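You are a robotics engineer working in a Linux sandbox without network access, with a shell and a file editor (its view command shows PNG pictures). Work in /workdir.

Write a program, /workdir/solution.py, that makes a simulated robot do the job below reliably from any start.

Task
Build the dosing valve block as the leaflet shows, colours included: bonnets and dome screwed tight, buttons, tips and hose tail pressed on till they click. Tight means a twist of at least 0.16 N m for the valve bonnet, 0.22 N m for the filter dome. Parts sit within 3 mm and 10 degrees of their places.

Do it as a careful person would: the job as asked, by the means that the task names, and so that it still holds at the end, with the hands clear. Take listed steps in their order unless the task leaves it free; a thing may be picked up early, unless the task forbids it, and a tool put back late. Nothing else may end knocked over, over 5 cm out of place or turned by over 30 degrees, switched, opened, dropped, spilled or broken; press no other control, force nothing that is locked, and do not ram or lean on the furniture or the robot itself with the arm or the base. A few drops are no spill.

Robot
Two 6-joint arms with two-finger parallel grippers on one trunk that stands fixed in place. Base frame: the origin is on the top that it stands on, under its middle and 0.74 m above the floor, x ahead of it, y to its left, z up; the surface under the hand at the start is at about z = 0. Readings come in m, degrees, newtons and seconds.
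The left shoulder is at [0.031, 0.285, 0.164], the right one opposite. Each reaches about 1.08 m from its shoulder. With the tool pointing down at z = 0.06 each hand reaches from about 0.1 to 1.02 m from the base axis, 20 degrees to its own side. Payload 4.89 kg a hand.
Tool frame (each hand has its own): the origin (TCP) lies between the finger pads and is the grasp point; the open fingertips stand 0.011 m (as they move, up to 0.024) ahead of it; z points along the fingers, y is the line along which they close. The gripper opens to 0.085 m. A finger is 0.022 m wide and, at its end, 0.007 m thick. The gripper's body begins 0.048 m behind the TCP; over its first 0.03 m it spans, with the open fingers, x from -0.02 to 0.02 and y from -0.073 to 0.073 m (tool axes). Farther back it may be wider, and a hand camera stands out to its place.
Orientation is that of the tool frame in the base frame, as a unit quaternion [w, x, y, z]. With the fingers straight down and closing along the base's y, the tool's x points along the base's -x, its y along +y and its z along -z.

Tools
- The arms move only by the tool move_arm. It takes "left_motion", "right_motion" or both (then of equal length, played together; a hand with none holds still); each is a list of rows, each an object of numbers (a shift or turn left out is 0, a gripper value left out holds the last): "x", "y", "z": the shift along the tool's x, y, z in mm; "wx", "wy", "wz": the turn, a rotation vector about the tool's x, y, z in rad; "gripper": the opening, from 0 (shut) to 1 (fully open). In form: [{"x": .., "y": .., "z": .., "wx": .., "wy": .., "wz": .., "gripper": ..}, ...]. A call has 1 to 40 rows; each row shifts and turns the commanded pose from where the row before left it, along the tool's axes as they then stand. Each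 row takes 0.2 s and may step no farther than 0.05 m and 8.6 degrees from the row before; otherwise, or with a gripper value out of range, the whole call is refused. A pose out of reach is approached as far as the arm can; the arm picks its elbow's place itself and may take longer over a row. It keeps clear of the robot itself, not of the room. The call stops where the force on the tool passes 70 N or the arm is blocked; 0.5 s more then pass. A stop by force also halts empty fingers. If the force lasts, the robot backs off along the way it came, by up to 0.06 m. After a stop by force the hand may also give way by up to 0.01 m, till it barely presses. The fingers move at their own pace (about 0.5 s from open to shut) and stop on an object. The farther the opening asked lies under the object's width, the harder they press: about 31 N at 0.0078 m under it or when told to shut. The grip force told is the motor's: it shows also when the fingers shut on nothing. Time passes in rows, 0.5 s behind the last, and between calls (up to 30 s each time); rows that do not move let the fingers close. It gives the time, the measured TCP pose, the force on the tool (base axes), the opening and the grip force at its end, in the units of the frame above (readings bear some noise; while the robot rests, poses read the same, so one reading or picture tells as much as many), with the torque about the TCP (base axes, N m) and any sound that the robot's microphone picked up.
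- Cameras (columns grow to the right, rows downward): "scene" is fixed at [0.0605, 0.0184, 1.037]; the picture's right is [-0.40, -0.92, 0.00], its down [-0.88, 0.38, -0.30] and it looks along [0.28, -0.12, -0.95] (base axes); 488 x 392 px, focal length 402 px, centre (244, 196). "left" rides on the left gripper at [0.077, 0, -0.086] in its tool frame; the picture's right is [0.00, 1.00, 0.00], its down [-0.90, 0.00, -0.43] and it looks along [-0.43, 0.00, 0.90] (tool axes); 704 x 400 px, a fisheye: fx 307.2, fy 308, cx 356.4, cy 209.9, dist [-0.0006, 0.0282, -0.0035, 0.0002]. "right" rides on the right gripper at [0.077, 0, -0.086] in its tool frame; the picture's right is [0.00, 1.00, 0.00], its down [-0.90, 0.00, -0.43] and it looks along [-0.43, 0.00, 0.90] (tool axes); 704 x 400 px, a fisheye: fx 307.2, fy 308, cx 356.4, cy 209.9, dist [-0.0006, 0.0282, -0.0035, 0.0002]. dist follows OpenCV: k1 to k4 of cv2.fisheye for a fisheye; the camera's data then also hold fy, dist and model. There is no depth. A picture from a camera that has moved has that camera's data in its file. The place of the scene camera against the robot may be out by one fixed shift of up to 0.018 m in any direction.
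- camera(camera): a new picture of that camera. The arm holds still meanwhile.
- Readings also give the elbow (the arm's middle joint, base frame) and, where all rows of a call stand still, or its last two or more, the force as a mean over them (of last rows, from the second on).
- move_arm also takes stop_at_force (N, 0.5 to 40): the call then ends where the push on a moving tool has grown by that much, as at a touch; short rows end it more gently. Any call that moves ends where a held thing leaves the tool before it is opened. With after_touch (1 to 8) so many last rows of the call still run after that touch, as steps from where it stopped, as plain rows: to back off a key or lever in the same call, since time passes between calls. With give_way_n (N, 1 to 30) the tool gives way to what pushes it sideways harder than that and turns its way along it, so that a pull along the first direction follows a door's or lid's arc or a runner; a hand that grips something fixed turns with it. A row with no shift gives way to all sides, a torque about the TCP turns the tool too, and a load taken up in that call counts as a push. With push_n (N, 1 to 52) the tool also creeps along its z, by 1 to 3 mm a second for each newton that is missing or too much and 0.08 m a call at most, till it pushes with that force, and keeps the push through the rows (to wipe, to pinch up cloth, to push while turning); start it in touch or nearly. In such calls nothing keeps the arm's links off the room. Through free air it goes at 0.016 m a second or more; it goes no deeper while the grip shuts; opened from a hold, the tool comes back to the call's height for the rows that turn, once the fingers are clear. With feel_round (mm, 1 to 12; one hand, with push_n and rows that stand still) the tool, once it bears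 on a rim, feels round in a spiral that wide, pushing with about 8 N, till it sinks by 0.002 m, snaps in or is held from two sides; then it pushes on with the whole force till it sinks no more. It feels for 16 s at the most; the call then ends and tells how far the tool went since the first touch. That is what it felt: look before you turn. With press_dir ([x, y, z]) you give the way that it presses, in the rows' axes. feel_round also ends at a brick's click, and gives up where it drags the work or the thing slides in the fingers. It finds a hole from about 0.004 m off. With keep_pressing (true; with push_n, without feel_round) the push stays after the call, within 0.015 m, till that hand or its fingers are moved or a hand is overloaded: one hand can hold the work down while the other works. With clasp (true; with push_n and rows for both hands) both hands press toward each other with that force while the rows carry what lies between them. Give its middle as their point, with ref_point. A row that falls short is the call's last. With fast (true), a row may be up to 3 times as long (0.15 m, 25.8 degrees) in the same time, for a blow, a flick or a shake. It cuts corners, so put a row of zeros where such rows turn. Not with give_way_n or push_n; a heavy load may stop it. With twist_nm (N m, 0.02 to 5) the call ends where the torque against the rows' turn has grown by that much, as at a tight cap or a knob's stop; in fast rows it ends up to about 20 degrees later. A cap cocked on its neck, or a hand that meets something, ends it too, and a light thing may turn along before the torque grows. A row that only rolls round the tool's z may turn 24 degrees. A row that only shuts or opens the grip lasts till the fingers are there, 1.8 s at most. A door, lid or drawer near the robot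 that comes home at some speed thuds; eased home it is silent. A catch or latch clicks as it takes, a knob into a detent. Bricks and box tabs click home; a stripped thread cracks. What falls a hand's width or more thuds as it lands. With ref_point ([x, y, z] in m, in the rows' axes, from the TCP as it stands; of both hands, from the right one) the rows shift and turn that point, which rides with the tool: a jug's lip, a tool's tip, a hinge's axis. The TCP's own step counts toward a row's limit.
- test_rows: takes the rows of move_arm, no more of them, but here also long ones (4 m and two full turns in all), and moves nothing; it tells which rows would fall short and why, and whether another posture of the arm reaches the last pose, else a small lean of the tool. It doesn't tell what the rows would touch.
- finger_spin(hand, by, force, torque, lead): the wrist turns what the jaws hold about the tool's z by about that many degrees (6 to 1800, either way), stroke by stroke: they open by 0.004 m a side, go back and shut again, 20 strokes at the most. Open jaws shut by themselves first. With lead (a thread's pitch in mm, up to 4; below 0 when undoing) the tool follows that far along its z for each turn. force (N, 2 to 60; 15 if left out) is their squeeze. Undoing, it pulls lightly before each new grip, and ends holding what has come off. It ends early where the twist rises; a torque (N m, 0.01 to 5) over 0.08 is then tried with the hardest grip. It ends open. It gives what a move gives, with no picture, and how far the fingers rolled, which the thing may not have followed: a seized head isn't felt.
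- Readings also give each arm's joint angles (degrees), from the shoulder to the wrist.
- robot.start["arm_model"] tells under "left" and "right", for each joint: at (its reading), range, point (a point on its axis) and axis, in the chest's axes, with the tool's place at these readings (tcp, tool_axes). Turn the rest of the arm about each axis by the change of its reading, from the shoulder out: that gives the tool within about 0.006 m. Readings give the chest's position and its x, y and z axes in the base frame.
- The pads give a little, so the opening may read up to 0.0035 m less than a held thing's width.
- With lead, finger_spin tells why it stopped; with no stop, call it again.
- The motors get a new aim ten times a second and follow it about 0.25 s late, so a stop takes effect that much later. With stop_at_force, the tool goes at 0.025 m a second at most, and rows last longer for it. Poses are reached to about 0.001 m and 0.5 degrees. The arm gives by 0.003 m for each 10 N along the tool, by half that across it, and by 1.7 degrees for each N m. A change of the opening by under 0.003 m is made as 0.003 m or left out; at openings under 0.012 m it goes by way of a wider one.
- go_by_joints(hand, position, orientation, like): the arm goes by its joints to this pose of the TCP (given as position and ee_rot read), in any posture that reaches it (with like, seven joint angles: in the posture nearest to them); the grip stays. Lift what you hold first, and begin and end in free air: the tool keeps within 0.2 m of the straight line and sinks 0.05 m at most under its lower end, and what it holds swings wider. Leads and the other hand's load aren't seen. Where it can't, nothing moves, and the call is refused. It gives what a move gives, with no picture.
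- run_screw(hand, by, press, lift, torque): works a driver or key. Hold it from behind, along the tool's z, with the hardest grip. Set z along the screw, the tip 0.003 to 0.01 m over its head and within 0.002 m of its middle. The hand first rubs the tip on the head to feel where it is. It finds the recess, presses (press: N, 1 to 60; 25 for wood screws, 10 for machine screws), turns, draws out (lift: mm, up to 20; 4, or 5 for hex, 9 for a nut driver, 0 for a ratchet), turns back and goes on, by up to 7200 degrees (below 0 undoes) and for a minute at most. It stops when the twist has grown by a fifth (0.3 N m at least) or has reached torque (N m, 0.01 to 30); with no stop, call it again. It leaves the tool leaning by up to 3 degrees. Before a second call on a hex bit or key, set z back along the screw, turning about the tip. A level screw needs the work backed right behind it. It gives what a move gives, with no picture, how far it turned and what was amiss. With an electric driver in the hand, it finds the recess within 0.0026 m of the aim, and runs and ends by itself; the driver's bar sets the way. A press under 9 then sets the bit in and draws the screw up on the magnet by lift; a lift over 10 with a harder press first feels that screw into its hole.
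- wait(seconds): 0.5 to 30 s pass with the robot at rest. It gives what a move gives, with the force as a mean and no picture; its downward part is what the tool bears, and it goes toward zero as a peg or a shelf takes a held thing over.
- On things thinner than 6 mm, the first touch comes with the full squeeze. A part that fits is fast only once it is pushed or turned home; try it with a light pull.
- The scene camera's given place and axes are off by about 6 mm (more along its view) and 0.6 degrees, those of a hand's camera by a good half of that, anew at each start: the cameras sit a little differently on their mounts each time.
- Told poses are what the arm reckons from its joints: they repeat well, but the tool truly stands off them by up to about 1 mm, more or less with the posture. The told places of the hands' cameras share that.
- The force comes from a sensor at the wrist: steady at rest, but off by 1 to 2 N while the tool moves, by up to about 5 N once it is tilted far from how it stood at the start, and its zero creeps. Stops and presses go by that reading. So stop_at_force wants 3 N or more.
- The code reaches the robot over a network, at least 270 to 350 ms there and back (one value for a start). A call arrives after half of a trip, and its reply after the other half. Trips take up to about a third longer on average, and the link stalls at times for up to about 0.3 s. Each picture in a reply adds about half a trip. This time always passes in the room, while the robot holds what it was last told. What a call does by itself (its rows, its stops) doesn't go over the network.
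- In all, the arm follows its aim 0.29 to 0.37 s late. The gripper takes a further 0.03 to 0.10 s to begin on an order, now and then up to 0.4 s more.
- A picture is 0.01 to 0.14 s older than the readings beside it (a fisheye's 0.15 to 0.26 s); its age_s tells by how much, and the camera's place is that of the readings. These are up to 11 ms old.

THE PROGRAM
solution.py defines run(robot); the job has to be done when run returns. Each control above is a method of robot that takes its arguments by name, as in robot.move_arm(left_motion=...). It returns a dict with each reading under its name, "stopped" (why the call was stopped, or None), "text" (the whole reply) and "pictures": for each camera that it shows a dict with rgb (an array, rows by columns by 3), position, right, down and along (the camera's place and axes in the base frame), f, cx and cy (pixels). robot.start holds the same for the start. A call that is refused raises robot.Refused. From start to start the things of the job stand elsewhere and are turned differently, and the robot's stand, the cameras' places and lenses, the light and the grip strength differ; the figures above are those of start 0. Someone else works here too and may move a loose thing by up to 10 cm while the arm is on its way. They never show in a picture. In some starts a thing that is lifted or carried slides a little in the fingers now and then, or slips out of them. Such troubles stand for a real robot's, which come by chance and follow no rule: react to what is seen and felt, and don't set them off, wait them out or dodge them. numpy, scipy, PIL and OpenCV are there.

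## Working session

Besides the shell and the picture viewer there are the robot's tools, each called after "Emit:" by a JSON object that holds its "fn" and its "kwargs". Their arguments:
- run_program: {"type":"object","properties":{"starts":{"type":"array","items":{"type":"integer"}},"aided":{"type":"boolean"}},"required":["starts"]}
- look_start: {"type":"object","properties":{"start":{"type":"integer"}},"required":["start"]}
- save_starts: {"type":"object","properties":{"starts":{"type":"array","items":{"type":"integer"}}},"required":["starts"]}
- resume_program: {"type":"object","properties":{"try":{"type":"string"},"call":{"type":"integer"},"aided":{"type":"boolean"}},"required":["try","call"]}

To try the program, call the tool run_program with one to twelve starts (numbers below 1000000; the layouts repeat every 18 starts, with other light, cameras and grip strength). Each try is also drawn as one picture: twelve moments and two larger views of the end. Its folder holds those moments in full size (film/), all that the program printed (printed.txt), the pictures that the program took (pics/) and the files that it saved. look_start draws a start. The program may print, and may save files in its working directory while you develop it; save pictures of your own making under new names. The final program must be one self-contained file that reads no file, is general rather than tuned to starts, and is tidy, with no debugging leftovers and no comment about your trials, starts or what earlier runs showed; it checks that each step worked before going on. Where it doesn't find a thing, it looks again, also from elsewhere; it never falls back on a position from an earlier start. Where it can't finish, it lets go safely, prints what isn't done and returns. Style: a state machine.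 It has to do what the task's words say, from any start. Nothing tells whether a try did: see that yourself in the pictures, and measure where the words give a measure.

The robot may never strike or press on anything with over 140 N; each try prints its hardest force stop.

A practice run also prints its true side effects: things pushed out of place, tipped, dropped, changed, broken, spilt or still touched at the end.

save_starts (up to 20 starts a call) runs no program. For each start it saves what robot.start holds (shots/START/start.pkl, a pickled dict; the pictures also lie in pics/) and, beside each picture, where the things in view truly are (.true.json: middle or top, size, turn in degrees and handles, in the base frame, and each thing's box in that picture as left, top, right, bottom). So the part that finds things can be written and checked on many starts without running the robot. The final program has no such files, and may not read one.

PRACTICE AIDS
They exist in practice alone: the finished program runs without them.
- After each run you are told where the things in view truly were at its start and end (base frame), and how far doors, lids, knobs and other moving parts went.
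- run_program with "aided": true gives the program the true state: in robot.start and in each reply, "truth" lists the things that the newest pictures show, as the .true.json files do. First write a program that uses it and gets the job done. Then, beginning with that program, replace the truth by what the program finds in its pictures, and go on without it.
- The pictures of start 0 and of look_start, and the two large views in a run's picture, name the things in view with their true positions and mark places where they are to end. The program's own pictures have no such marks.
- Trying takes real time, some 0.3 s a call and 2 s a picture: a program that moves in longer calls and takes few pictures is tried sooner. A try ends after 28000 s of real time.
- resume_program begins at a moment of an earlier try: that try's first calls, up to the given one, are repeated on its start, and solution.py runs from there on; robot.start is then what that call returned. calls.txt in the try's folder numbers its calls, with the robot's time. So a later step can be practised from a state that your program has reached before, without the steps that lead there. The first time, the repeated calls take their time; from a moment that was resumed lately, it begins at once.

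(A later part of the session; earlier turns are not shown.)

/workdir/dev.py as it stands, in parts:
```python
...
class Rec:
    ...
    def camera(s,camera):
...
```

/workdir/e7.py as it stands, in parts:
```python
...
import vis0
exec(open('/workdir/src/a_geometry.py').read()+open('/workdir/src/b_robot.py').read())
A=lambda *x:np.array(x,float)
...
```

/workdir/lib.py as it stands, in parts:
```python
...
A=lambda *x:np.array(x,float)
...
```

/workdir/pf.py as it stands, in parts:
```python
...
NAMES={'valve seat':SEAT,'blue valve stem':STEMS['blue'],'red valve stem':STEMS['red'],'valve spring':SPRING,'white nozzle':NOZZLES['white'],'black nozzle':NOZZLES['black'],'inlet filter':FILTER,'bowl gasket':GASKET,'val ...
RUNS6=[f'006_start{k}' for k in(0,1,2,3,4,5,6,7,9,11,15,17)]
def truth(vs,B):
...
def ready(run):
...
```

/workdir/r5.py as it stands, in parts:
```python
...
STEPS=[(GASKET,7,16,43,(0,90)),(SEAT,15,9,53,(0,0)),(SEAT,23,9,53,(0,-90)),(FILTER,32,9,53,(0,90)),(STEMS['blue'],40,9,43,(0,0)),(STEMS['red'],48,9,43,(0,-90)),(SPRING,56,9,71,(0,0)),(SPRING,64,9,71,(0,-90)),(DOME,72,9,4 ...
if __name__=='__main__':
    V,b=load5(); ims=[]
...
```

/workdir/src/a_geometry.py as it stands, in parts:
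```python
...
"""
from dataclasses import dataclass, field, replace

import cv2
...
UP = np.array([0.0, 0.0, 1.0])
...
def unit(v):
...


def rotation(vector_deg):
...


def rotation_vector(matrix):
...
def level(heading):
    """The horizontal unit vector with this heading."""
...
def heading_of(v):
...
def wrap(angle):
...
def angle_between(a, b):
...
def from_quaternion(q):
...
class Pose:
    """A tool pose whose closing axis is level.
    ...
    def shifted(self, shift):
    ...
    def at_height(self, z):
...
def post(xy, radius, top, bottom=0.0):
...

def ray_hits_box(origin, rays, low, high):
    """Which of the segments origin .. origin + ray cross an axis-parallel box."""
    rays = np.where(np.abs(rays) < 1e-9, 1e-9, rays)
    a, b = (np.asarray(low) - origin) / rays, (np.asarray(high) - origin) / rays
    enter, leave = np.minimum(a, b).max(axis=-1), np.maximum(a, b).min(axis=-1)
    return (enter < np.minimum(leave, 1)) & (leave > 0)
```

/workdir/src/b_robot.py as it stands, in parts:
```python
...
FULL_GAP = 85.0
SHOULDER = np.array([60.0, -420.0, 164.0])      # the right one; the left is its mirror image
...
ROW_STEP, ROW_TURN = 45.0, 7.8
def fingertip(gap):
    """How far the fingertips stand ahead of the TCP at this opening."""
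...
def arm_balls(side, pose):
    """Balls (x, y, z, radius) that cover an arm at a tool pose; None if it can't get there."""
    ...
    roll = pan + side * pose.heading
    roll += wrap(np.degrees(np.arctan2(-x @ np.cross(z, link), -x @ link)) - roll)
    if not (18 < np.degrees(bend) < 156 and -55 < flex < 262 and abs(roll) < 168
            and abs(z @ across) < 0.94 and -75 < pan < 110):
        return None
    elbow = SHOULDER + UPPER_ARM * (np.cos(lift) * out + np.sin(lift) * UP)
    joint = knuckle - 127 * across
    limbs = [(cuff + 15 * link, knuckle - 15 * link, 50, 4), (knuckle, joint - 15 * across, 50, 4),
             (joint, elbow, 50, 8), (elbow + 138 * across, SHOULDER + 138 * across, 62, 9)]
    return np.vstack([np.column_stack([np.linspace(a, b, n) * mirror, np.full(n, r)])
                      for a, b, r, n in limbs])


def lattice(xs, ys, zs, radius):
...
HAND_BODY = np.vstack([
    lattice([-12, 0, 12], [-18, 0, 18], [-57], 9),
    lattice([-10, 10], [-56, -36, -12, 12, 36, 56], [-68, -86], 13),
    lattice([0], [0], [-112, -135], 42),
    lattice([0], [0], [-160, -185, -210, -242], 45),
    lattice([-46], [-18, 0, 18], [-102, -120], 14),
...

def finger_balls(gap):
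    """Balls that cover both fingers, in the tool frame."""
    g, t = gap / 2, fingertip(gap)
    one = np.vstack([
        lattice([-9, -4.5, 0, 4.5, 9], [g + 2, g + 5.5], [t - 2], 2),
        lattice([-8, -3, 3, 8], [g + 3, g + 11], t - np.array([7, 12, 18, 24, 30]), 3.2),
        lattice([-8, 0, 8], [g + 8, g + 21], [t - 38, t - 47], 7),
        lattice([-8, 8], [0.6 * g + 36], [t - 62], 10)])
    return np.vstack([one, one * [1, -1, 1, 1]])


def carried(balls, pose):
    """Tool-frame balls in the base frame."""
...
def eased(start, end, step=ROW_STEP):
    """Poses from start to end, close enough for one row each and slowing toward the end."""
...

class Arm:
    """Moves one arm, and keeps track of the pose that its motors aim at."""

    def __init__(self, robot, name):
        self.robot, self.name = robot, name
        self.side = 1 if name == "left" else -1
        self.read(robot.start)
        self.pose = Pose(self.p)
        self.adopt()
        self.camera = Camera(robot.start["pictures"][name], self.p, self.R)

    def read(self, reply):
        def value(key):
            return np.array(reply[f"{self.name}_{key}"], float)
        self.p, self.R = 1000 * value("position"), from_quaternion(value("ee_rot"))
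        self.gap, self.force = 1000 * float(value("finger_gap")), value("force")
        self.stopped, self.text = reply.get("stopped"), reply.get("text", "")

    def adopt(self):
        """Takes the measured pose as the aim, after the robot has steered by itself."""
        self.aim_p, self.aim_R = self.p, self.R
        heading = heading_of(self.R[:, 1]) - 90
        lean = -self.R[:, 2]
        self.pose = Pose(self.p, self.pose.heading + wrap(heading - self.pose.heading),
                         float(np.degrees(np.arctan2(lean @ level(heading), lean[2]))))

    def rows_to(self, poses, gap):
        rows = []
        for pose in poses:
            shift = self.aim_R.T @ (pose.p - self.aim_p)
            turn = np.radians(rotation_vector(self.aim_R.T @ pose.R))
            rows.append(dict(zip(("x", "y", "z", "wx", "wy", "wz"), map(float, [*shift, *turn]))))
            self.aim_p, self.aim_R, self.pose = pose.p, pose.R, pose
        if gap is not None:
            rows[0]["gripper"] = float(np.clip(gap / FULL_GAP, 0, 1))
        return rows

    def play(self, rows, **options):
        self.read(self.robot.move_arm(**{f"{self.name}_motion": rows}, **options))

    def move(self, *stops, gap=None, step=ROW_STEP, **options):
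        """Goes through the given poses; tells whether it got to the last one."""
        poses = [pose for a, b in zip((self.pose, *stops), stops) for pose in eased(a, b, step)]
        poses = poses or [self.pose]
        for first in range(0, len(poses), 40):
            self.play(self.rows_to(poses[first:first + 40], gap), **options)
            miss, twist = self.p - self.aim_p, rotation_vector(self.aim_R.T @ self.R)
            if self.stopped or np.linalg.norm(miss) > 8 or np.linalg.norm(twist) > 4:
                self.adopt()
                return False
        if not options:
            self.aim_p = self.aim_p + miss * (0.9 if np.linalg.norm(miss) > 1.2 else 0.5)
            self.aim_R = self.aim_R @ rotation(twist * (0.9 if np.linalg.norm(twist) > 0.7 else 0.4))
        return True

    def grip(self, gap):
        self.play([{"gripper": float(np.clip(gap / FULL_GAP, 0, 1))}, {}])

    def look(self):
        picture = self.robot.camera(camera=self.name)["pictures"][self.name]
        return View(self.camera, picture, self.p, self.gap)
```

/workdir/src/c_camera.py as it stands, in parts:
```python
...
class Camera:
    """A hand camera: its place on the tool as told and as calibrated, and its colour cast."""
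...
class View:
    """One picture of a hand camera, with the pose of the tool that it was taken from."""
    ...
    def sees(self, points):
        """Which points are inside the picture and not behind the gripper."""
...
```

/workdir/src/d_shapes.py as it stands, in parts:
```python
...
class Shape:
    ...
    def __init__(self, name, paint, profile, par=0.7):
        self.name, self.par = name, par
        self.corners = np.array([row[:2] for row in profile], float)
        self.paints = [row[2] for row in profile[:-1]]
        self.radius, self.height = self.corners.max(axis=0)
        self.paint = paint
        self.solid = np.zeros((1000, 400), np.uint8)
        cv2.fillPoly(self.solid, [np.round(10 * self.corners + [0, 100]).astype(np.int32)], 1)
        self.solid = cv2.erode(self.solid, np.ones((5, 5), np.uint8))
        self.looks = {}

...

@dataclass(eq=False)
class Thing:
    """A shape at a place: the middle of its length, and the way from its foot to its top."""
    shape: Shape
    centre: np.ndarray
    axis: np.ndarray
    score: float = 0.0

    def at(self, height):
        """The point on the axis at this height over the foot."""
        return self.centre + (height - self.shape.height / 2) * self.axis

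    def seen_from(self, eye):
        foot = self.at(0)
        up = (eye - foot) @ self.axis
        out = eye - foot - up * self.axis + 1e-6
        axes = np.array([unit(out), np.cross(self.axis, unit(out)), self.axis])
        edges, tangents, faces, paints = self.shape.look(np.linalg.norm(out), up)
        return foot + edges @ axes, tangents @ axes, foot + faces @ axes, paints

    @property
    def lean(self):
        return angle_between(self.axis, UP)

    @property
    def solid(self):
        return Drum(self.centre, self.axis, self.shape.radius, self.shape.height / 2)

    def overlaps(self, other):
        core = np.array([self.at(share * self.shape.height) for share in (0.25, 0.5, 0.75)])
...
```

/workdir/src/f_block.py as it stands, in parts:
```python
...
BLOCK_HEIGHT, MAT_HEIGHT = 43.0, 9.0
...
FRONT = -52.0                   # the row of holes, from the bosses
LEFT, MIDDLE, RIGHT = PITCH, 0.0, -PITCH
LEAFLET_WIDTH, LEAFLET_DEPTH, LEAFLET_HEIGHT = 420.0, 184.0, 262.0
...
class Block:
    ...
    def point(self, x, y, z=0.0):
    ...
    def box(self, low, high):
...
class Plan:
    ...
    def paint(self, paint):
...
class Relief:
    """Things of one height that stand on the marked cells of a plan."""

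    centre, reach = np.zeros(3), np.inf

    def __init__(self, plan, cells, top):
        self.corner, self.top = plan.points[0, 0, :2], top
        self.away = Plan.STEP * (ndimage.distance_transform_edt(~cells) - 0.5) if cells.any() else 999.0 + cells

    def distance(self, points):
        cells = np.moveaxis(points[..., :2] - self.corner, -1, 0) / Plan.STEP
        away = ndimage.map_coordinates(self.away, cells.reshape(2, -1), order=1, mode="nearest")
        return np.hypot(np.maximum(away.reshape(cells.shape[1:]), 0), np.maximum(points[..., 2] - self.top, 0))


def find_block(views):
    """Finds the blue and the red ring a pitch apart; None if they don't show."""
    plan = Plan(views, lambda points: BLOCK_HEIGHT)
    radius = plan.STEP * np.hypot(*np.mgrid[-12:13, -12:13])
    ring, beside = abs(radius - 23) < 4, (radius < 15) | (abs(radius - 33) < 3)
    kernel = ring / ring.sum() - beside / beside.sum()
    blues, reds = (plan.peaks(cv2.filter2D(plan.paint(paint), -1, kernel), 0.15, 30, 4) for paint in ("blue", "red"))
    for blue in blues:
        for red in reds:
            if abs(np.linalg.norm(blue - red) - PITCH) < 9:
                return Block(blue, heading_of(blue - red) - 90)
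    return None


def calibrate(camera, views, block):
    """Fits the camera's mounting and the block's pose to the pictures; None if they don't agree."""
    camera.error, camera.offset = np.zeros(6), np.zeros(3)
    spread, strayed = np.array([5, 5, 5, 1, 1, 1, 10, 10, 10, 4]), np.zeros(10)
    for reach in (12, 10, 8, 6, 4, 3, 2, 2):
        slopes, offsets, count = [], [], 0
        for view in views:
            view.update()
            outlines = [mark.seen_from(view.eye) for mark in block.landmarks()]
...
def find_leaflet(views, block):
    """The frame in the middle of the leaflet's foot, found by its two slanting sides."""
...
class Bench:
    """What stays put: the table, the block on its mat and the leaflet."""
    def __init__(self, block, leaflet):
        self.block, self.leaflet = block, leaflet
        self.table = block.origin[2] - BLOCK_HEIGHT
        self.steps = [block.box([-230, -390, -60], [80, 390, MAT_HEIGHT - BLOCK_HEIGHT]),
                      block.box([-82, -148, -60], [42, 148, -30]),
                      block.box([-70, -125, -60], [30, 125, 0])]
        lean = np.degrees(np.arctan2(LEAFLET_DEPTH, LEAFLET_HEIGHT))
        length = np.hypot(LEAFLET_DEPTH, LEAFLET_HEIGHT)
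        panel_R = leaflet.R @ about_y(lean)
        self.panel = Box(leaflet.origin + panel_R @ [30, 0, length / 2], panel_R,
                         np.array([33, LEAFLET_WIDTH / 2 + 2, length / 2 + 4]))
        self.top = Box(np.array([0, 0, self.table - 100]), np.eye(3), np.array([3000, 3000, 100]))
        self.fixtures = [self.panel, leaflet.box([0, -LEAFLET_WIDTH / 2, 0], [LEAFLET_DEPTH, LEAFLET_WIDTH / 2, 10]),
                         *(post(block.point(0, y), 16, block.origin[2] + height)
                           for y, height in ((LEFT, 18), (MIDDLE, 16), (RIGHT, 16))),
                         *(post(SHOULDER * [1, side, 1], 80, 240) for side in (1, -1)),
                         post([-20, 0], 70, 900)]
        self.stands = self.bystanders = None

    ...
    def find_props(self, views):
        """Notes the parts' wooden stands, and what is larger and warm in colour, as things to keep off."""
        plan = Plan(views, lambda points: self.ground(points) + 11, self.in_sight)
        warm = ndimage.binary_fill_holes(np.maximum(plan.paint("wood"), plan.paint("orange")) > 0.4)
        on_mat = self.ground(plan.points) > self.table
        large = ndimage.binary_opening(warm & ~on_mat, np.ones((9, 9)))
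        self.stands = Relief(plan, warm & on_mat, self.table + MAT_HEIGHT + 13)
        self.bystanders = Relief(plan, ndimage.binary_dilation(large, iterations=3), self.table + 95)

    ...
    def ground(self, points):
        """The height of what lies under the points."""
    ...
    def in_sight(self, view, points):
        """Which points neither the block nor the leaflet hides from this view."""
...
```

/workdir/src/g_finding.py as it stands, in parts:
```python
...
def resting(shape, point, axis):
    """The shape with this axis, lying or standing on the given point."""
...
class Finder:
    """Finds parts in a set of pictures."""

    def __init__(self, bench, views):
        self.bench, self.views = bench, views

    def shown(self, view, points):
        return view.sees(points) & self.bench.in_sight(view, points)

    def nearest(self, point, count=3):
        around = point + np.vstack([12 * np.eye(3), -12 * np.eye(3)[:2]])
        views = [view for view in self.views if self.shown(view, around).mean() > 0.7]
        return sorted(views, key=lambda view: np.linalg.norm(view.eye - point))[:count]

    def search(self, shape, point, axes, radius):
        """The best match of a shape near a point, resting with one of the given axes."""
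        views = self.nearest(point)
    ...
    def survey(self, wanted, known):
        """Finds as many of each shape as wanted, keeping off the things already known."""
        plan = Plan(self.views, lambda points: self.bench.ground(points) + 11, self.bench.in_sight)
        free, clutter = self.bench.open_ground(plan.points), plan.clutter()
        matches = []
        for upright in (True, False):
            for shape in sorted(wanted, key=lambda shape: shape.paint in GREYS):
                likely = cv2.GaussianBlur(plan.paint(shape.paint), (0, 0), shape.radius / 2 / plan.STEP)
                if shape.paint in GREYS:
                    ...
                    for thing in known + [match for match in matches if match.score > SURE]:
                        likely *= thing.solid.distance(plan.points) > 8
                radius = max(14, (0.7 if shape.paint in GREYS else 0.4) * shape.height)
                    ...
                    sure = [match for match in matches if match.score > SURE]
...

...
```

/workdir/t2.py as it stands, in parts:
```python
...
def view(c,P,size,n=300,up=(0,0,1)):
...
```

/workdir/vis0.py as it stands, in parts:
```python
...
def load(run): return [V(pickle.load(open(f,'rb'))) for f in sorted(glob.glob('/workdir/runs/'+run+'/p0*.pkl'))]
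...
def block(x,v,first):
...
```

```bash
cd /workdir && grep -h -i "heard\|finger\b\|finger_\|feel" runs/005_start1/log.txt runs/006_start{1,2,17}/log.txt runs/007_start3/log.txt | cut -c1-520 | head -24; python - <<'E'
from pf import *
r=[pickle.load(open(f,'rb')) for f in sorted(glob.glob('runs/006_start1/p*.pkl'))[-4:]]
for x in r: print(x[3],x[2]['left_joint angles'],x[2]['left_ee_rot'],x[2]['left_finger_gap'])
print([t for t in r[-1][4] if 'dome' in t['name'] or 'bonnet' in t['name'] or 'tip' in t['name']][:3])
s=pickle.load(open('shots/0/start.pkl','rb')); print([(j['at'],j['range']) for j in s['arm_model']['left']['joints']] if 'joints' in s['arm_model']['left'] else s['arm_model']['left'].keys())
E
```

```text
#167 280s finger r [423.8  44.2 120.7] F [0.8 0.5 0.3] Tz -0.03 g 0.0/28 {'by': 720, 'force': 25, 'torque': 0.3, 'lead': 1.5} the grip shut on nothing fingers rolled: 110.0 | strokes: 2 | stopped: the grip shut on nothing
#169 283s finger r [423.8  44.2 120.7] F [0.8 0.2 0.3] Tz -0.02 g 0.0/28 {'by': 720, 'force': 25, 'torque': 0.3, 'lead': 1.5} the jaws are shut, and hold nothing fingers rolled: 0.0 | strokes: 0 | stopped: the jaws are shut, and hold nothing
#189 331s finger r [424.3 -45.6  96.5] F [0.6 0.3 0. ] Tz -0.01 g 0.0/28 {'by': 720, 'force': 25, 'torque': 0.22, 'lead': 1.5} the grip shut on nothing fingers rolled: 120.0 | strokes: 2 | stopped: the grip shut on nothing
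#191 334s finger r [424.3 -45.6  96.5] F [ 0.7  0.1 -0.2] Tz -0.01 g 0.0/27 {'by': 720, 'force': 25, 'torque': 0.22, 'lead': 1.5} the jaws are shut, and hold nothing fingers rolled: 0.0 | strokes: 0 | stopped: the jaws are shut, and hold nothing
#211 421s finger r [ 424.4 -135.1  100.2] F [ 0.7  0.2 -0.3] Tz -0.01 g 57.9/0 {'by': 720, 'force': 25, 'torque': 0.22, 'lead': 1.5}  fingers rolled: 720.0 | strokes: 6
#213 461s finger r [ 424.5 -135.3   98.9] F [ 0.9 -0.2 -0.6] Tz -0.01 g 57.9/0 {'by': 720, 'force': 25, 'torque': 0.22, 'lead': 1.5} the twist at the wrist rose to the torque asked for fingers rolled: 336.0 | strokes: 5 | stopped: the twist at the wrist rose to the torque asked for
#306 600s move_a r [374.2  45.2  79.1] F [-3.4 -3.2 24.1] Tz 0.00 g 12.2/35 {'push_n': 30}   | heard: snap
#87 459/233s finger l [424.6  45.2 101.5] F [ 0.  -0.4  0.1] Tz 0.00 g 57.9/0 {'by': 1500, 'force': 25, 'torque': 0.3, 'lead': 1.5}  fingers rolled: 1080.0 | strokes: 7
#89 497/255s finger l [424.1  45.3 101.5] F [-0.3  0.2  0.1] Tz -0.01 g 57.6/0 {'by': 1500, 'force': 25, 'torque': 0.3, 'lead': 1.5} the twist at the wrist rose to the torque asked for fingers rolled: 0.0 | strokes: 2
#96 364/170s move_a r [425.6 -83.9 133.2] F [-0.6  0.4  0. ] Tz 0.00 g 26.0/29 {'stop_at_force': 5} stopped in row 7 (right hand): TOUCH heard: snap
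#28 112/47s move_a l [373.2 -95.7  89.6] F [-1.1  1.8 11.1] Tz 0.00 g 14.0/27 {'push_n': 12}  heard: snap
dome over [31.0, 10.9, 0.0, 113.0, 123.8, 90.0, 31.2] [-0.001, -0.002, 1.0, 0.001] 0.0387
dome in [31.0, 12.2, 0.0, 114.0, 126.1, 90.0, 30.6] [0.0, 0.003, 1.0, 0.001] 0.0387
dome spun [30.7, 12.7, 0.0, 113.9, 125.9, 89.4, -148.8] [0.001, 1.0, 0.005, -0.008] 0.0579
dome spun [30.9, 12.5, 0.0, 114.3, 126.5, 89.9, 25.0] [-0.002, 0.051, 0.999, 0.0] 0.0576
[{'name': 'valve bonnet', 'centre': [0.365, 0.255, 0.035], 'size': [0.039, 0.039, 0.052], 'yaw': -90.0, 'tilt': 0, 'foot_top_z': [0.009, 0.061]}, {'name': 'yellow metering tip', 'centre': [0.255, 0.095, 0.026], 'size': [0.014, 0.014, 0.03], 'yaw': -90.0, 'tilt': 0, 'foot_top_z': [0.011, 0.041]}, {'name': 'valve bonnet', 'centre': [0.365, -0.345, 0.035], 'size': [0.039, 0.039, 0.052], 'yaw': -90.0, 'tilt': 0, 'foot_top_z': [0.009, 0.061]}]
dict_keys(['at', 'range', 'point', 'axis', 'slides', 'tcp', 'tool_axes'])
```

```bash
cd /workdir && python - <<'E'
from pf import *
s=pickle.load(open('shots/0/start.pkl','rb')); print(s['arm_model']['left']['range'],s['arm_model']['right']['range'])
for f in sorted(glob.glob('runs/006_start0/p*.pkl')):
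    x=pickle.load(open(f,'rb')); h=x[0]
    if x[3]!='survey':
        R=from_quaternion(x[2][h+'_ee_rot']); print(h,x[2][h+'_joint angles'],round(heading_of(R[:,1])-90)) if abs(wrap(heading_of(R[:,1])-90))>20 else 0
E
python - <<'E'
import json,glob
for k in range(18):
    T={}
    for c in('scene','left','right'):
        for t in json.load(open(f'/workdir/shots/{k}/pics/000_{c}.true.json'))['things']: T[(t['name'],tuple(t['centre']))]=t
    print(k,[(n.split()[-1],[round(1000*x) for x in c],t['tilt']) for (n,c),t in T.items() if t['tilt']>5 and n!='leaflet'])
E
```

```text
[[-170.0, 170.0], [-95.0, 112.0], [0.0, 0.0], [2.0, 164.0], [-66.0, 273.0], [-170.0, 170.0], [-175.0, 175.0]] [[-170.0, 170.0], [-95.0, 112.0], [0.0, 0.0], [2.0, 164.0], [-66.0, 273.0], [-170.0, 170.0], [-175.0, 175.0]]
right [8.9, 5.0, 0.0, 135.6, 139.0, 45.1, 88.1] -80
right [38.6, 22.2, 0.0, 101.3, 86.7, 117.8, -32.1] 80
right [30.5, -8.8, 0.0, 135.4, 115.9, 107.2, -57.7] 90
left [50.6, 42.2, 0.0, 67.5, 68.5, 110.3, -21.9] -80
left [31.9, 23.6, 0.0, 117.9, 161.8, 49.1, 119.7] 80
left [30.2, 1.7, 0.0, 125.8, 117.2, 107.4, -58.0] -90
left [22.4, -14.9, 0.0, 149.3, 153.3, 97.4, -158.9] -180
0 [('bonnet', [358, 195, 29], 90), ('tip', [291, -231, 16], 90)]
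1 [('tip', [218, -160, 16], 90)]
2 [('bonnet', [598, 165, 20], 90), ('tip', [334, -341, 16], 90)]
3 [('bonnet', [398, 166, 29], 90), ('tip', [206, -124, 16], 90)]
4 [('bonnet', [553, 309, 20], 90), ('tip', [223, -208, 16], 90)]
5 [('bonnet', [553, 174, 20], 90), ('tip', [179, -138, 7], 90)]
6 [('seat', [188, -317, 12], 37), ('bonnet', [442, 97, 29], 90), ('tip', [169, -264, 7], 90)]
7 [('bonnet', [498, 149, 19], 90)]
8 [('bonnet', [456, 244, 28], 88), ('tip', [128, -37, 7], 90)]
9 [('nozzle', [547, 180, 11], 91), ('bonnet', [406, 156, 29], 90), ('tip', [161, -209, 7], 90)]
10 [('bonnet', [402, 276, 29], 90), ('tip', [232, -172, 16], 90)]
11 [('filter', [173, -166, 10], 90), ('bonnet', [381, 147, 29], 90), ('tip', [185, -220, 8], 70)]
12 [('bonnet', [539, 199, 20], 90), ('tip', [210, -281, 16], 90)]
13 [('bonnet', [340, 178, 29], 90)]
14 [('bonnet', [428, 106, 28], 90), ('tip', [183, -267, 7], 90)]
15 [('bonnet', [394, 153, 29], 90), ('tip', [297, -334, 16], 90)]
16 [('bonnet', [537, 141, 19], 90), ('tip', [346, -274, 16], 90)]
17 [('tip', [240, -254, 16], 90)]
```

```bash
cd /workdir && python - <<'E'
s=open('src/a_geometry.py').read()
s=s.replace('''from dataclasses import dataclass, field, replace
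''','''import heapq
from collections import Counter
from dataclasses import dataclass, replace
from functools import lru_cache
from itertools import islice, product
''')
i=s.index('@dataclass\nclass Box'); j=s.index('def ray_hits_box')
s=s[:i]+'''@dataclass
class Box:
    centre: np.ndarray
    R: np.ndarray
    half: np.ndarray

    def distance(self, points):
        over = np.abs((points - self.centre) @ self.R) - self.half
        return np.linalg.norm(np.maximum(over, 0), axis=-1) + np.minimum(over.max(axis=-1), 0)


@dataclass
class Post:
    """An upright cylinder that reaches down to the table."""
    top: np.ndarray
    radius: float

    def distance(self, points):
        d = points - self.top
        return corner_distance(np.hypot(d[..., 0], d[..., 1]) - self.radius, d[..., 2])


def corner_distance(a, b):
    """The distance from a corner, given those from its two faces; negative inside."""
    return np.hypot(np.maximum(a, 0), np.maximum(b, 0)) + np.minimum(np.maximum(a, b), 0)


'''+s[j:]
open('src/a_geometry.py','w').write(s)

s=open('src/b_robot.py').read()
s=s.replace('''def finger_balls(gap):''','''@lru_cache(maxsize=200)
def finger_balls(gap):''')
s=s.replace('''    one = np.vstack([
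''','''    one = np.vstack([
        lattice([-11, 11], [g, g + 7], [t], 0),
''')
s=s.replace('''(elbow + 138 * across, SHOULDER + 138 * across, 62, 9)]''','''(elbow + 138 * across, (elbow + SHOULDER) / 2 + 138 * across, 62, 5)]''')
i=s.index('class Arm:')
s=s[:i]+'''class Arm:
    """Moves one arm, and keeps track of the pose that its motors aim at."""

    def __init__(self, robot, name):
        self.robot, self.name = robot, name
        self.side = 1 if name == "left" else -1
        self.rest = Pose(np.array([480.0, 500 * self.side, 360]), 25 * self.side)
        self.read(robot.start)
        self.camera = Camera(robot.start["pictures"][name], self.told_p, self.R)
        self.adopt()

    def read(self, reply):
        def value(key):
            return np.array(reply[f"{self.name}_{key}"], float)
        self.told_p, self.R = 1000 * value("position"), from_quaternion(value("ee_rot"))
        self.gap, self.pan = 1000 * float(value("finger_gap")), float(value("joint angles")[0])
        self.stopped, self.text = reply.get("stopped") or "", reply.get("text", "")

    @property
    def p(self):
        return self.told_p + self.camera.offset

    @property
    def clicked(self):
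        return any(sound in self.text.partition("heard")[2] for sound in ("snap", "click"))

    def adopt(self):
        """Takes the measured pose as the aim, after the robot has steered by itself."""
        self.aim_p, self.aim_R = self.p, self.R
        heading = wrap(heading_of(self.R[:, 1]) - 90 + self.side * self.pan) - self.side * self.pan
        lean = -self.R[:, 2]
        self.pose = Pose(self.p, heading, float(np.degrees(np.arctan2(lean @ level(heading), lean[2]))))

    def rows_to(self, poses, gap):
        rows = []
        for pose in poses:
            shift = self.aim_R.T @ (pose.p - self.aim_p)
            turn = np.radians(rotation_vector(self.aim_R.T @ pose.R))
            rows.append(dict(zip(("x", "y", "z", "wx", "wy", "wz"), map(float, [*shift, *turn]))))
            self.aim_p, self.aim_R, self.pose = pose.p, pose.R, pose
        if gap is not None:
            rows[0]["gripper"] = float(np.clip(gap / FULL_GAP, 0, 1))
        return rows

    def play(self, rows, **options):
        self.read(self.robot.move_arm(**{f"{self.name}_motion": rows}, **options))

    def move(self, *stops, gap=None, step=ROW_STEP, **options):
        """Goes through the given poses; tells whether it got to the last one."""
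        poses = [pose for a, b in zip((self.pose, *stops), stops) for pose in eased(a, b, step)]
        poses = poses or [self.pose]
        if angle_between(self.aim_R[:, 1], self.pose.R[:, 1]) > 0.7:
            poses.insert(0, self.pose)
        for first in range(0, len(poses), 40):
            self.play(self.rows_to(poses[first:first + 40], gap), **options)
            miss, twist = self.p - self.aim_p, rotation_vector(self.aim_R.T @ self.R)
            if self.stopped or np.linalg.norm(miss) > 8 or np.linalg.norm(twist) > 4:
                self.adopt()
                return False
        if not options:
            self.aim_p = self.aim_p + miss * (0.9 if np.linalg.norm(miss) > 1.2 else 0.5)
            self.aim_R = self.aim_R @ rotation(twist * (0.9 if np.linalg.norm(twist) > 0.7 else 0.4))
        return True

    def lower(self, z, step=4.5):
        """Goes straight down to this height or to the first touch; tells whether it touched nothing."""
        return self.move(self.pose.at_height(z), step=step, stop_at_force=4.5)

    def push(self, force, **options):
        if abs(self.pose.tilt) > 5:
            options["press_dir"] = [float(c) for c in self.R.T @ -UP]
        self.play([{}] * 8, push_n=force, **options)
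        self.adopt()

    def spin(self, by, torque, lead):
        self.read(self.robot.finger_spin(hand=self.name, by=by, force=25, torque=torque, lead=lead))
        self.adopt()

    def grip(self, gap):
        self.play([{"gripper": float(np.clip(gap / FULL_GAP, 0, 1))}, {}])

    def look(self):
        picture = self.robot.camera(camera=self.name)["pictures"][self.name]
        return View(self.camera, picture, self.told_p, self.gap)
'''
open('src/b_robot.py','w').write(s)

s=open('src/d_shapes.py').read()
s=s.replace('''        self.paint = paint
        self.solid = np.zeros''','''        self.paint = paint
        self.sections = np.array([(max(a[0], b[0]), a[1], b[1])
                                  for a, b in zip(self.corners, self.corners[1:]) if b[1] > a[1]]).reshape(-1, 3)
        self.bore, self.reach = self.corners[:, 0].min(), np.hypot(self.radius, self.height / 2)
        self.solid = np.zeros''')
i=s.index('    @property\n    def solid(self)')
s=s[:i]+'''    def distance(self, points):
        d = points - self.at(0)
        along = (d @ self.axis)[..., None]
        out = np.sqrt(np.maximum((d * d).sum(axis=-1, keepdims=True) - along ** 2, 0))
        radius, low, high = self.shape.sections.T
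        outside = np.maximum(out - radius, self.shape.bore - out if self.shape.bore else -np.inf)
        return corner_distance(outside, np.maximum(low - along, along - high)).min(axis=-1)

    def balls(self):
        heights = np.linspace(0.15, 0.85, 4) * self.shape.height
        return np.array([[*self.at(height), np.hypot(self.shape.radius, heights[0])] for height in heights])

    def held_at(self, pose):
        """This thing in the frame of a tool."""
        return replace(self, centre=(self.centre - pose.p) @ pose.R, axis=self.axis @ pose.R)

    def carried_by(self, pose):
        """This thing of a tool's frame in the base frame."""
        return replace(self, centre=pose.R @ self.centre + pose.p, axis=pose.R @ self.axis)

    def overlaps(self, other):
        depth = min(other.distance(self.balls()[:, :3]).min(), self.distance(other.balls()[:, :3]).min())
        return depth < 0.3 * min(self.shape.radius, other.shape.radius) or np.linalg.norm(self.centre - other.centre) < 8

    def beats(self, other):
        """Whether this is the better of two matches of the same part."""
        return other.shape is self.shape and self.score >= other.score and self.overlaps(other)
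'''
open('src/d_shapes.py','w').write(s)

s=open('src/f_block.py').read()
s=s.replace('''    centre, reach = np.zeros(3), np.inf

''','')
s=s.replace('''        self.fixtures = [self.panel, leaflet.box([0, -LEAFLET_WIDTH / 2, 0], [LEAFLET_DEPTH, LEAFLET_WIDTH / 2, 10]),
                         *(post(block.point(0, y), 16, block.origin[2] + height)
                           for y, height in ((LEFT, 18), (MIDDLE, 16), (RIGHT, 16))),
                         *(post(SHOULDER * [1, side, 1], 80, 240) for side in (1, -1)),
                         post([-20, 0], 70, 900)]
''','''        self.bosses = [Post(block.point(0, y, height), 15.8) for y, height in ((LEFT, 18), (MIDDLE, 16), (RIGHT, 16))]
        self.fixtures = [self.panel, leaflet.box([0, -LEAFLET_WIDTH / 2, 0], [LEAFLET_DEPTH, LEAFLET_WIDTH / 2, 10]),
                         *self.bosses, *(Post(SHOULDER * [1, side, 1] + 70 * UP, 80) for side in (1, -1)),
                         Post(np.array([-20.0, 0, 900]), 70)]
''')
s=s.replace('''        warm = ndimage.binary_fill_holes(np.maximum(plan.paint("wood"), plan.paint("orange")) > 0.4)
        on_mat = self.ground(plan.points) > self.table
        large = ndimage.binary_opening(warm & ~on_mat, np.ones((9, 9)))
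        self.stands = Relief(plan, warm & on_mat, self.table + MAT_HEIGHT + 13)
''','''        wood, orange = plan.paint("wood") > 0.4, plan.paint("orange") > 0.6
        on_mat = self.ground(plan.points) > self.table
        stands = wood & on_mat & ~ndimage.binary_dilation(orange, iterations=2)
        large = ndimage.binary_opening(ndimage.binary_fill_holes(wood | orange) & ~on_mat, np.ones((9, 9)))
        self.stands = Relief(plan, ndimage.binary_fill_holes(stands), self.table + MAT_HEIGHT + 12.5)
''')
open('src/f_block.py','w').write(s)

s=open('src/g_finding.py').read()
s=s.replace('thing.solid.distance','thing.distance')
s=s.replace('''    """Finds parts in a set of pictures."""

    def __init__(self, bench, views):
        self.bench, self.views = bench, views

    def shown(self, view, points):
        return view.sees(points) & self.bench.in_sight(view, points)
''','''    """Finds parts in a set of pictures, in which the given solids may hide them."""

    def __init__(self, bench, views, screens=()):
        self.bench, self.views, self.screens = bench, views, screens

    def shown(self, view, points):
        shown = view.sees(points) & self.bench.in_sight(view, points)
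        if self.screens:
            walk = points[:, None] + unit(view.eye - points)[:, None] * np.geomspace(1.5, 100, 24)[:, None]
            for screen in self.screens:
                shown &= screen.distance(walk).min(axis=1) > -0.2
        return shown
''')
open('src/g_finding.py','w').write(s)
E
cat > src/h_steps.py <<'E'


# ---------------------------------------------------------------- the leaflet's steps

@dataclass(frozen=True)
class Step:
    """Where a part goes on the block. The heights are those of its foot over the block's top."""
    shape: Shape
    x: float
    y: float
    rim: float          # where it meets what it goes into or over
    caught: float       # from where on it can be let go
    home: float         # where it ends
    clicks: bool = False
    torque: float = 0.0     # N m, for a part that is screwed on

    def __str__(self):
        colour = f"{self.shape.paint} " if self.shape.name in ("stem", "button", "nozzle", "tip") else ""
        column = {LEFT: "left", MIDDLE: "middle", RIGHT: "right"}[self.y]
        return f"{colour}{self.shape.name} ({column})"

    def thing(self, block, foot):
        return Thing(self.shape, block.point(self.x, self.y, foot + self.shape.height / 2), UP)


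THREAD_LEAD = 1.5
VALVES = {MIDDLE: ("blue", "white", "yellow"), RIGHT: ("red", "black", "purple")}
STEPS = [
    Step(GASKET, 0, LEFT, 18, 20, 0),
    *(Step(SEAT, 0, y, 16, 12.5, 10) for y in VALVES),
    Step(FILTER, 0, LEFT, 18, 13, 10),
    *(Step(STEMS[paints[0]], 0, y, 24, 8, 0) for y, paints in VALVES.items()),
    *(Step(SPRING, 0, y, 72, 45, 29) for y in VALVES),
    Step(DOME, 0, LEFT, 52, 13, 5.5, torque=0.3),
    *(Step(BONNET, 0, y, 72, 10, 2, torque=0.22) for y in VALVES),
    *(Step(BUTTONS[paints[0]], 0, y, 72, 68.5, 63.5, clicks=True) for y, paints in VALVES.items()),
    *(Step(NOZZLES[paints[1]], FRONT, y, 0, -8, -17) for y, paints in VALVES.items()),
    Step(TAIL, FRONT, LEFT, 0, -4, -10, clicks=True),
    *(Step(TIPS[paints[2]], FRONT, y, 18, 12.5, 8, clicks=True) for y, paints in VALVES.items())]


@dataclass(frozen=True)
class Hold:
    """How the jaws take a shape. The heights are counted along its axis."""
    width: float        # what they close on
    low: float          # the stretch that has this width
    high: float
    height: float       # the point that they aim at
    depth: float        # how far the fingertips reach past it
    stands: bool = True     # whether the shape can be stood on its foot
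    squeeze: float = 0.0    # the opening asked
    beside: float = 0.0     # how far off the axis they close


HOLDS = {"gasket": Hold(9.4, 0, 5, 2.5, 4, squeeze=6, beside=16.7),
         "seat": Hold(21.8, 1.5, 14, 11, 3, squeeze=16.5),
         "filter": Hold(20, 0, 42, 31, 6),
         "stem": Hold(7.8, 29, 70, 54, 7, stands=False),
         "spring": Hold(14.2, 0, 20, 13, 5),
         "dome": Hold(38.6, 11, 56, 38, 7),
         "bonnet": Hold(39.4, 0, 50, 38, 7),
         "button": Hold(25.8, 0, 11, 8, 4),
         "nozzle": Hold(21.8, 17, 35, 27, 5),
         "hose tail": Hold(11.6, 21, 41, 32, 7, stands=False),
         "tip": Hold(13.4, 10, 22, 16.3, 3.5, stands=False)}
E
cat > src/i_planning.py <<'E'


# ---------------------------------------------------------------- planning

TOUCH = 0.7             # the least room that a planned pose leaves
HOVER = 45.0
HEADINGS = np.arange(-210, 211, 15)


@dataclass
class Grasp:
    arm: Arm
    pose: Pose          # where the jaws close
    opening: float      # with which they come down
    held: Thing         # the part in the tool's frame
    goal: Pose = None   # where the part is let go
    staged: bool = False    # whether that is a spot on the mat, from where it is taken anew

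    @property
    def hold(self):
        return HOLDS[self.held.shape.name]

    @property
    def slant(self):
        """The tilt of the tool at which the part is upright."""
        return float(np.degrees(np.arctan2(self.held.axis[0], -self.held.axis[2])))

    def pose_for(self, centre, heading, tilt):
        """The tool pose that brings the part's middle to a point."""
        pose = Pose(centre, heading, tilt)
        return pose.shifted(-pose.R @ self.held.centre)


class Planner:
    """Chooses poses and ways that keep the arms off the bench, the given things and each other."""

    def __init__(self, bench, arms, things, shake=0.0):
        self.bench, self.arms, self.things = bench, arms, things
        self.centres = np.array([thing.centre for thing in things]).reshape(-1, 1, 3)
        self.reaches = np.array([thing.shape.reach for thing in things])
        self.resting = {arm: arm_balls(arm.side, arm.rest) for arm in arms}
        self.shake, self.dice = shake, np.random.default_rng(int(shake))

    def room(self, arm, pose, gap, held=None):
        """The least distance of the hand and what it holds from anything, less a margin for the bulk."""
        limbs = arm_balls(arm.side, pose)
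        if limbs is None:
            return -np.inf
        hand = [finger_balls(round(gap, 1)), HAND_BODY + [0, 0, 0, 5]] + ([held.balls()] if held else [])
        balls = np.vstack([carried(np.vstack(hand), pose), limbs + [0, 0, 0, 10]])
        points, radii = balls[:, :3], balls[:, 3]
        near = (np.linalg.norm(points - self.centres, axis=-1) - radii).min(axis=1) - self.reaches < 15
        solids = self.bench.solids + [thing for thing, is_near in zip(self.things, near) if is_near]
        other = next(balls for owner, balls in self.resting.items() if owner is not arm)
        apart = np.linalg.norm(limbs[:, None, :3] - other[:, :3], axis=-1) - limbs[:, 3:] - other[:, 3] - 30
        return min(apart.min(), *((solid.distance(points) - radii).min() for solid in solids))

    def route(self, arm, goal, gap, held=None):
        """The stops of a free way up, across and down to a pose; None if there is none."""
        start, hub = arm.pose, Pose(np.array([330.0, 170 * arm.side, 0]))
        for margin in (10, 3):
            for via in ([], [replace(start, tilt=0), replace(goal, tilt=0)], [hub]):
                for lift in (0, 20, 45, 80, 130):
                    stops = [pose.at_height(max(start.p[2], goal.p[2]) + lift) for pose in (start, *via, goal)]
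                    poses = stops[:1] + [pose for a, b in zip(stops, stops[1:]) for pose in eased(a, b, 16)]
                    if all(self.room(arm, pose, gap, held) > margin for pose in poses):
                        return stops + [goal]
        return None

    def viewpoint(self, arm, thing, direction, heading=0.0):
        """A free pose from which the camera sees a thing from about this direction; None if there is none."""
        options = []
        for turn, tilt in product(HEADINGS[::2], (-25, -12, 0, 14, 28, 45, 62)):
            pose = Pose(thing.centre, turn, tilt)
            miss = angle_between(pose.R @ arm.camera.told_R[:, 2], -direction)
            cost = miss + 0.06 * abs(turn - heading) + 0.03 * abs(turn) + 0.05 * abs(tilt)
            options += [(cost + 0.3 * more, pose.shifted(pose.R @ [-6, 0, -24 - thing.shape.reach - more]))
                        for more in (0, 25, 60)]
        for _, pose in sorted(options, key=lambda option: option[0])[:200]:
            if self.room(arm, pose, FULL_GAP) > 5:
                return pose
        return None

    def grasps(self, thing):
        """The free ways to take a thing, the best first."""
        queue = [(cost + self.shake * self.dice.random(), k, False, grasp)
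                 for k, (cost, grasp) in enumerate(self.conceivable_grasps(thing))]
        heapq.heapify(queue)
        whole = Planner(self.bench, self.arms, self.things + [thing])
        while queue:
            cost, k, checked, grasp = heapq.heappop(queue)
            arm, pose = grasp.arm, grasp.pose
            if checked:
                yield grasp
            elif all(whole.room(arm, pose.shifted(rise * UP), gap) > TOUCH for rise, gap in (
                    (0, grasp.hold.width + 3), (0, grasp.opening), (15, grasp.opening), (HOVER, grasp.opening))):
                cramped = sum(self.room(arm, pose, grasp.opening + more) < TOUCH for more in (3, 6))
                heapq.heappush(queue, (cost + 12 * cramped, k, True, grasp))

    def conceivable_grasps(self, thing):
        hold = HOLDS[thing.shape.name]
        plumb = abs(thing.axis[2]) > 0.99
        if thing.shape is GASKET:
            # Its wall is taken between the rails on which it may lie.
            on_rails = thing.at(0)[2] - self.bench.ground(thing.centre) > 3
            headings = self.bench.block.heading + np.array([-105, -90, -75, 75, 90, 105]) if on_rails else HEADINGS
        else:
            headings = HEADINGS if plumb else heading_of(thing.axis) + np.arange(-360, 361, 180)
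        tilts = (0, 12, -12, 25, -25, 40, 55, -45, 65) if plumb else range(-60, 71, 5)
        band = np.array([thing.at(height) for height in np.arange(hold.low + 0.25, hold.high, 0.5)])
        grips = [(0, 1, 0), (0, 0.4, 0), (3, 1, 0), (6, 1, 0), (0, 1, 5), (3, 0.6, 5), (0, 0.6, 7), (3, 0.6, 7)]
        for heading, tilt, (k, (rise, depth, aside)) in product(headings, tilts, enumerate(grips)):
            if abs(heading) > 235 or (aside and abs(tilt) < 15):
                continue
            pose = Pose(thing.at(hold.height + rise), heading, tilt)
            tip = fingertip(hold.width)
            pose = pose.shifted(pose.R @ [aside * np.sign(tilt), hold.beside, depth * hold.depth - tip])
            x, _, z = ((band - pose.p) @ pose.R).T
            if 0.5 * ((abs(x) < 10) & (z < tip - 0.5)).sum() < min(5, 0.6 * (hold.high - hold.low)):
                continue
            for arm, spare in product(self.arms, (12, 7)):
                grasp = Grasp(arm, pose, hold.width + spare, thing.held_at(pose))
                cost = 0.08 * abs(heading) + 3 * k + 4 * (12 - spare) + 0.1 * max(0, -arm.side * (pose.p[1] + 30))
                cost += abs(tilt) if plumb and thing.axis[2] > 0 else ((tilt - 15) ** 2 + (grasp.slant - 10) ** 2) / 100
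                yield cost, grasp

    def way_in(self, grasp, step):
        """The pose at which a grasp has brought its part far enough into its place; None if there is none."""
        arm, slant, width = grasp.arm, grasp.slant, grasp.hold.width
        if not -62 < slant < 72 or (step.torque and (abs(slant) > 4 or abs(grasp.held.centre[0]) > 2)):
            return None
        centre = step.thing(self.bench.block, step.caught).centre
        for heading in sorted(HEADINGS, key=lambda heading: abs(heading) + 0.3 * abs(heading - grasp.pose.heading)):
            pose = grasp.pose_for(centre, heading, slant)
            if all(self.room(arm, pose.shifted(rise * UP), gap) > TOUCH for rise, gap in (
                    (0, width), (0, width + 8), (20, width + 8), (step.rim - step.caught + 30, width))):
                return pose
        return None

    def free_spots(self, near):
        """Points on the mat with room around them."""
        x, y = np.meshgrid(np.arange(-200.0, 51, 10), np.arange(-360.0, 361, 10))
        points = self.bench.block.point(x.ravel(), y.ravel(), MAT_HEIGHT - BLOCK_HEIGHT)
        solids = [*self.bench.steps[1:], *self.bench.fixtures, self.bench.stands, self.bench.bystanders, *self.things]
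        room = np.min([solid.distance(points + 10 * UP) for solid in solids], axis=0)
        costs = np.where(room > 34, np.linalg.norm(points - near, axis=1) - 8 * np.minimum(room, 55), np.inf)
        while np.isfinite(costs.min()):
            spot = points[costs.argmin()]
            yield spot
            costs[np.linalg.norm(points - spot, axis=1) < 50] = np.inf

    def ways_down(self, grasp, upright):
        """Poses that stand or lay the held part on the mat, each with the part as it then rests."""
        arm, width, shape = grasp.arm, grasp.hold.width, grasp.held.shape
        if upright != grasp.hold.stands and (upright or shape is GASKET):
            return
        tilts = [grasp.slant] if upright else sorted(wrap(grasp.slant + np.array([-90, 90])), key=abs)[:1]
        if not -62 < tilts[0] < 72:
            return
        for spot in islice(self.free_spots(grasp.pose.p), 6):
            headings = sorted(HEADINGS[::2], key=lambda heading: abs(heading - grasp.pose.heading) + 0.5 * abs(heading))
            for heading in headings:
                rested = resting(shape, spot, Pose(spot, heading, tilts[0]).R @ grasp.held.axis)
                pose = grasp.pose_for(rested.centre, heading, tilts[0])
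                if all(self.room(arm, pose.shifted(rise * UP), gap) > TOUCH
                       for rise, gap in ((0, width), (0, width + 10), (HOVER, width + 10))):
                    yield pose, rested
                    if upright:
                        break

    def plan(self, thing, step, regrasps=2):
        """A grasp that fits the thing, or else sets it down so that it can be fitted; None if there is none."""
        grasps = list(islice(self.grasps(thing), 60 if thing.lean > 8 else 12))
        for grasp in grasps:
            goal = self.way_in(grasp, step)
            if goal:
                return replace(grasp, goal=goal)
        for more, upright in product(range(regrasps), (True, False)):
            ways = ((grasp, *way) for grasp in grasps for way in islice(self.ways_down(grasp, upright), 3))
            for grasp, goal, rested in islice(ways, 6):
                if self.plan(rested, step, more):
                    return replace(grasp, goal=goal, staged=True)
        return None
E
cat > t20.py <<'E'
from pf import *
import collections
W=collections.Counter(s.shape for s in STEPS); nm=lambda s:s.paint+' '+s.name
class FA:
    def __init__(s,name,cam): s.name=name; s.side=1 if name=='left' else -1; s.rest=s.pose=Pose(A(480,500*s.side,360),25*s.side); s.camera=cam
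def world(k):
    run=f'006_start{k}'; cams,vs,b,lf=ready(run); S=[v for v in vs if v.tag=='survey']; lf=find_leaflet([v for v in S if v.eye[0]>300],b); be=Bench(b,lf); be.find_props(S)
    f=f'runs/{run}/found.pk'
    if not os.path.exists(f+'2'): pickle.dump([(SHAPES.index(t.shape),t.centre,t.axis,t.score) for t in Finder(be,S).survey(W,[])],open(f+'2','wb'))
    return be,[FA(h,cams[h]) for h in('right','left')],[Thing(SHAPES[i],c,a,s) for i,c,a,s in pickle.load(open(f+'2','rb'))]
if __name__=='__main__':
  for k in sys.argv[1:]:
    be,arms,loose=world(k); placed=[]; out=[]; t00=time.time()
    for st in STEPS:
        t=[x for x in loose if x.shape is st.shape][0]; loose.remove(t)
        if t.shape is SPRING and t.axis[2]<0: t.axis=-t.axis
        for it in range(3):
            t0=time.time(); P=Planner(be,arms,loose+placed); g=P.plan(t,st)
            if not g: out.append(f'NONE {st} {t.centre.round()} {t.axis}'); break
            a=g.arm; hov=g.pose.shifted(45*UP); a.pose=a.rest; r1=Planner(be,arms,loose+placed+[t]).route(a,hov,g.opening); a.pose=g.pose; r2=P.route(a,g.goal.shifted(UP*(10 if g.staged else st.rim-st.caught+7)),g.hold.width,g.held)
            if t.lean>8 or g.pose.tilt or g.goal.heading or not r1 or not r2 or g.opening-g.hold.width<10 or time.time()-t0>3: out.append('%s %s l%.0f h%.0f t%.0f o%.0f>%s h%.0f t%.0f r%s%s %.0fs'%(st.shape.name,a.name[0],t.lean,g.pose.heading,g.pose.tilt,g.opening-g.hold.width,'S' if g.staged else '',g.goal.heading,g.goal.tilt,r1 and len(r1),r2 and len(r2),time.time()-t0))
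            if not g.staged: break
            t=g.held.carried_by(g.goal)
        placed.append(st.thing(be.block,st.home))
    print(k,'%.0fs'%(time.time()-t00),' | '.join(out),flush=True)
E
export OMP_NUM_THREADS=1 OPENBLAS_NUM_THREADS=1; (python t20.py 0 1 2 3 4 5 > v/o1.txt 2>&1 &); python t20.py 6 7 9 11 15 17; sleep 10; cat v/o1.txt
```

```text
6 42s NONE seat (right) [ 187. -318.    9.] [0.28 0.11 0.95] | bonnet l l91 h121 t-10 o12>S h120 t-9 r33 3s | bonnet l l90 h-60 t55 o12>S h0 t-35 r33 1s | button r l0 h0 t12 o12> h0 t12 r33 0s | NONE purple tip (right) [ 169. -264.    6.] [-0.93 -0.37 -0.  ]
7 8s seat r l0 h0 t12 o12> h0 t12 r33 0s | NONE bonnet (right) [498. 149.  18.] [0.91 0.42 0.  ] | button r l0 h0 t25 o12> h0 t25 r33 0s | NONE purple tip (right) [ 131. -119.    7.] [ 0.42 -0.9   0.07]
9 18s filter r l0 h0 t12 o12> h0 t12 r33 0s | bonnet l l91 h-84 t30 o12>S h0 t-61 r33 1s | button r l0 h0 t12 o12> h0 t12 r33 0s | nozzle l l91 h19 t50 o12> h0 t-41 r33 0s | tip r l90 h43 t10 o12>S h30 t10 r33 7s | tip r l90 h30 t-5 o12>S h-30 t-5 r33 3s | tip r l90 h-30 t-40 o12> h-90 t50 rNoneNone 1s
11 8s seat r l0 h0 t12 o12> h0 t12 r33 0s | filter r l89 h1 t45 o12> h0 t-44 r33 0s | bonnet l l91 h-5 t45 o12>S h30 t-46 r33 1s | button r l0 h0 t12 o12> h0 t12 r33 0s | NONE purple tip (right) [ 185. -220.    8.] [ 0.72 -0.64  0.28]
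15 7s seat r l0 h45 t25 o12> h0 t25 r33 0s | bonnet l l90 h-42 t50 o12>S h0 t-40 r33 1s | button r l0 h0 t12 o12> h0 t12 r33 0s | tip r l88 h52 t45 o12> h-15 t-43 r33 0s
17 32s button l l0 h0 t12 o12> h0 t12 r33 0s | button r l0 h0 t12 o12> h0 t12 r33 0s | NONE purple tip (right) [ 241. -254.   15.] [-0.97 -0.25  0.  ]
0 8s seat r l0 h0 t25 o12>S h0 t25 r33 1s | seat r l0 h0 t12 o12> h0 t12 r33 0s | bonnet l l90 h28 t60 o12>S h30 t-30 r33 1s | button r l0 h0 t12 o12> h0 t12 r33 0s | tip r l90 h74 t40 o12> h-15 t-50 r33 1s
1 20s button r l0 h0 t12 o12> h0 t12 r33 0s | tip r l92 h-5 t-15 o12>S h0 t-13 r33 9s | tip r l90 h0 t-25 o12>S h-60 t-25 r33 4s | tip r l90 h-60 t-40 o12> h-90 t50 rNoneNone 2s
2 11s bonnet l l91 h57 t5 o12>S h60 t6 r33 4s | bonnet l l90 h-120 t60 o12>S h-120 t-30 r33 1s | button r l0 h0 t12 o12> h0 t12 r33 0s
3 7s filter r l0 h0 t12 o12> h0 t12 r33 0s | bonnet l l90 h110 t-20 o12>S h60 t70 r33 1s | button r l0 h0 t12 o12> h0 t12 r33 0s | tip r l93 h-4 t-25 o12> h-90 t68 r33 1s
4 26s seat r l0 h15 t12 o12> h0 t12 r33 0s | NONE spring (right) [434. 220.  15.] [0.85 0.52 0.05] | bonnet l l91 h-77 t30 o12>S h-120 t-61 r33 1s | button l l0 h0 t12 o12> h0 t12 r33 0s | button r l0 h15 t12 o12> h0 t12 r33 0s | tip r l91 h61 t0 o12>S h0 t1 r33 15s | tip r l90 h0 t0 o12>S h-30 t0 r33 2s | tip r l90 h-30 t-45 o12> h-90 t45 rNoneNone 1s
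5 11s seat r l0 h0 t12 o12> h0 t12 r33 0s | bonnet l l91 h57 t-5 o12>S h60 t-4 r33 4s | bonnet l l90 h-120 t45 o12>S h-120 t-45 r33 1s | button r l0 h0 t12 o12> h0 t12 r33 0s | NONE purple tip (right) [ 178. -138.    7.] [-0.65 -0.76  0.01]
```

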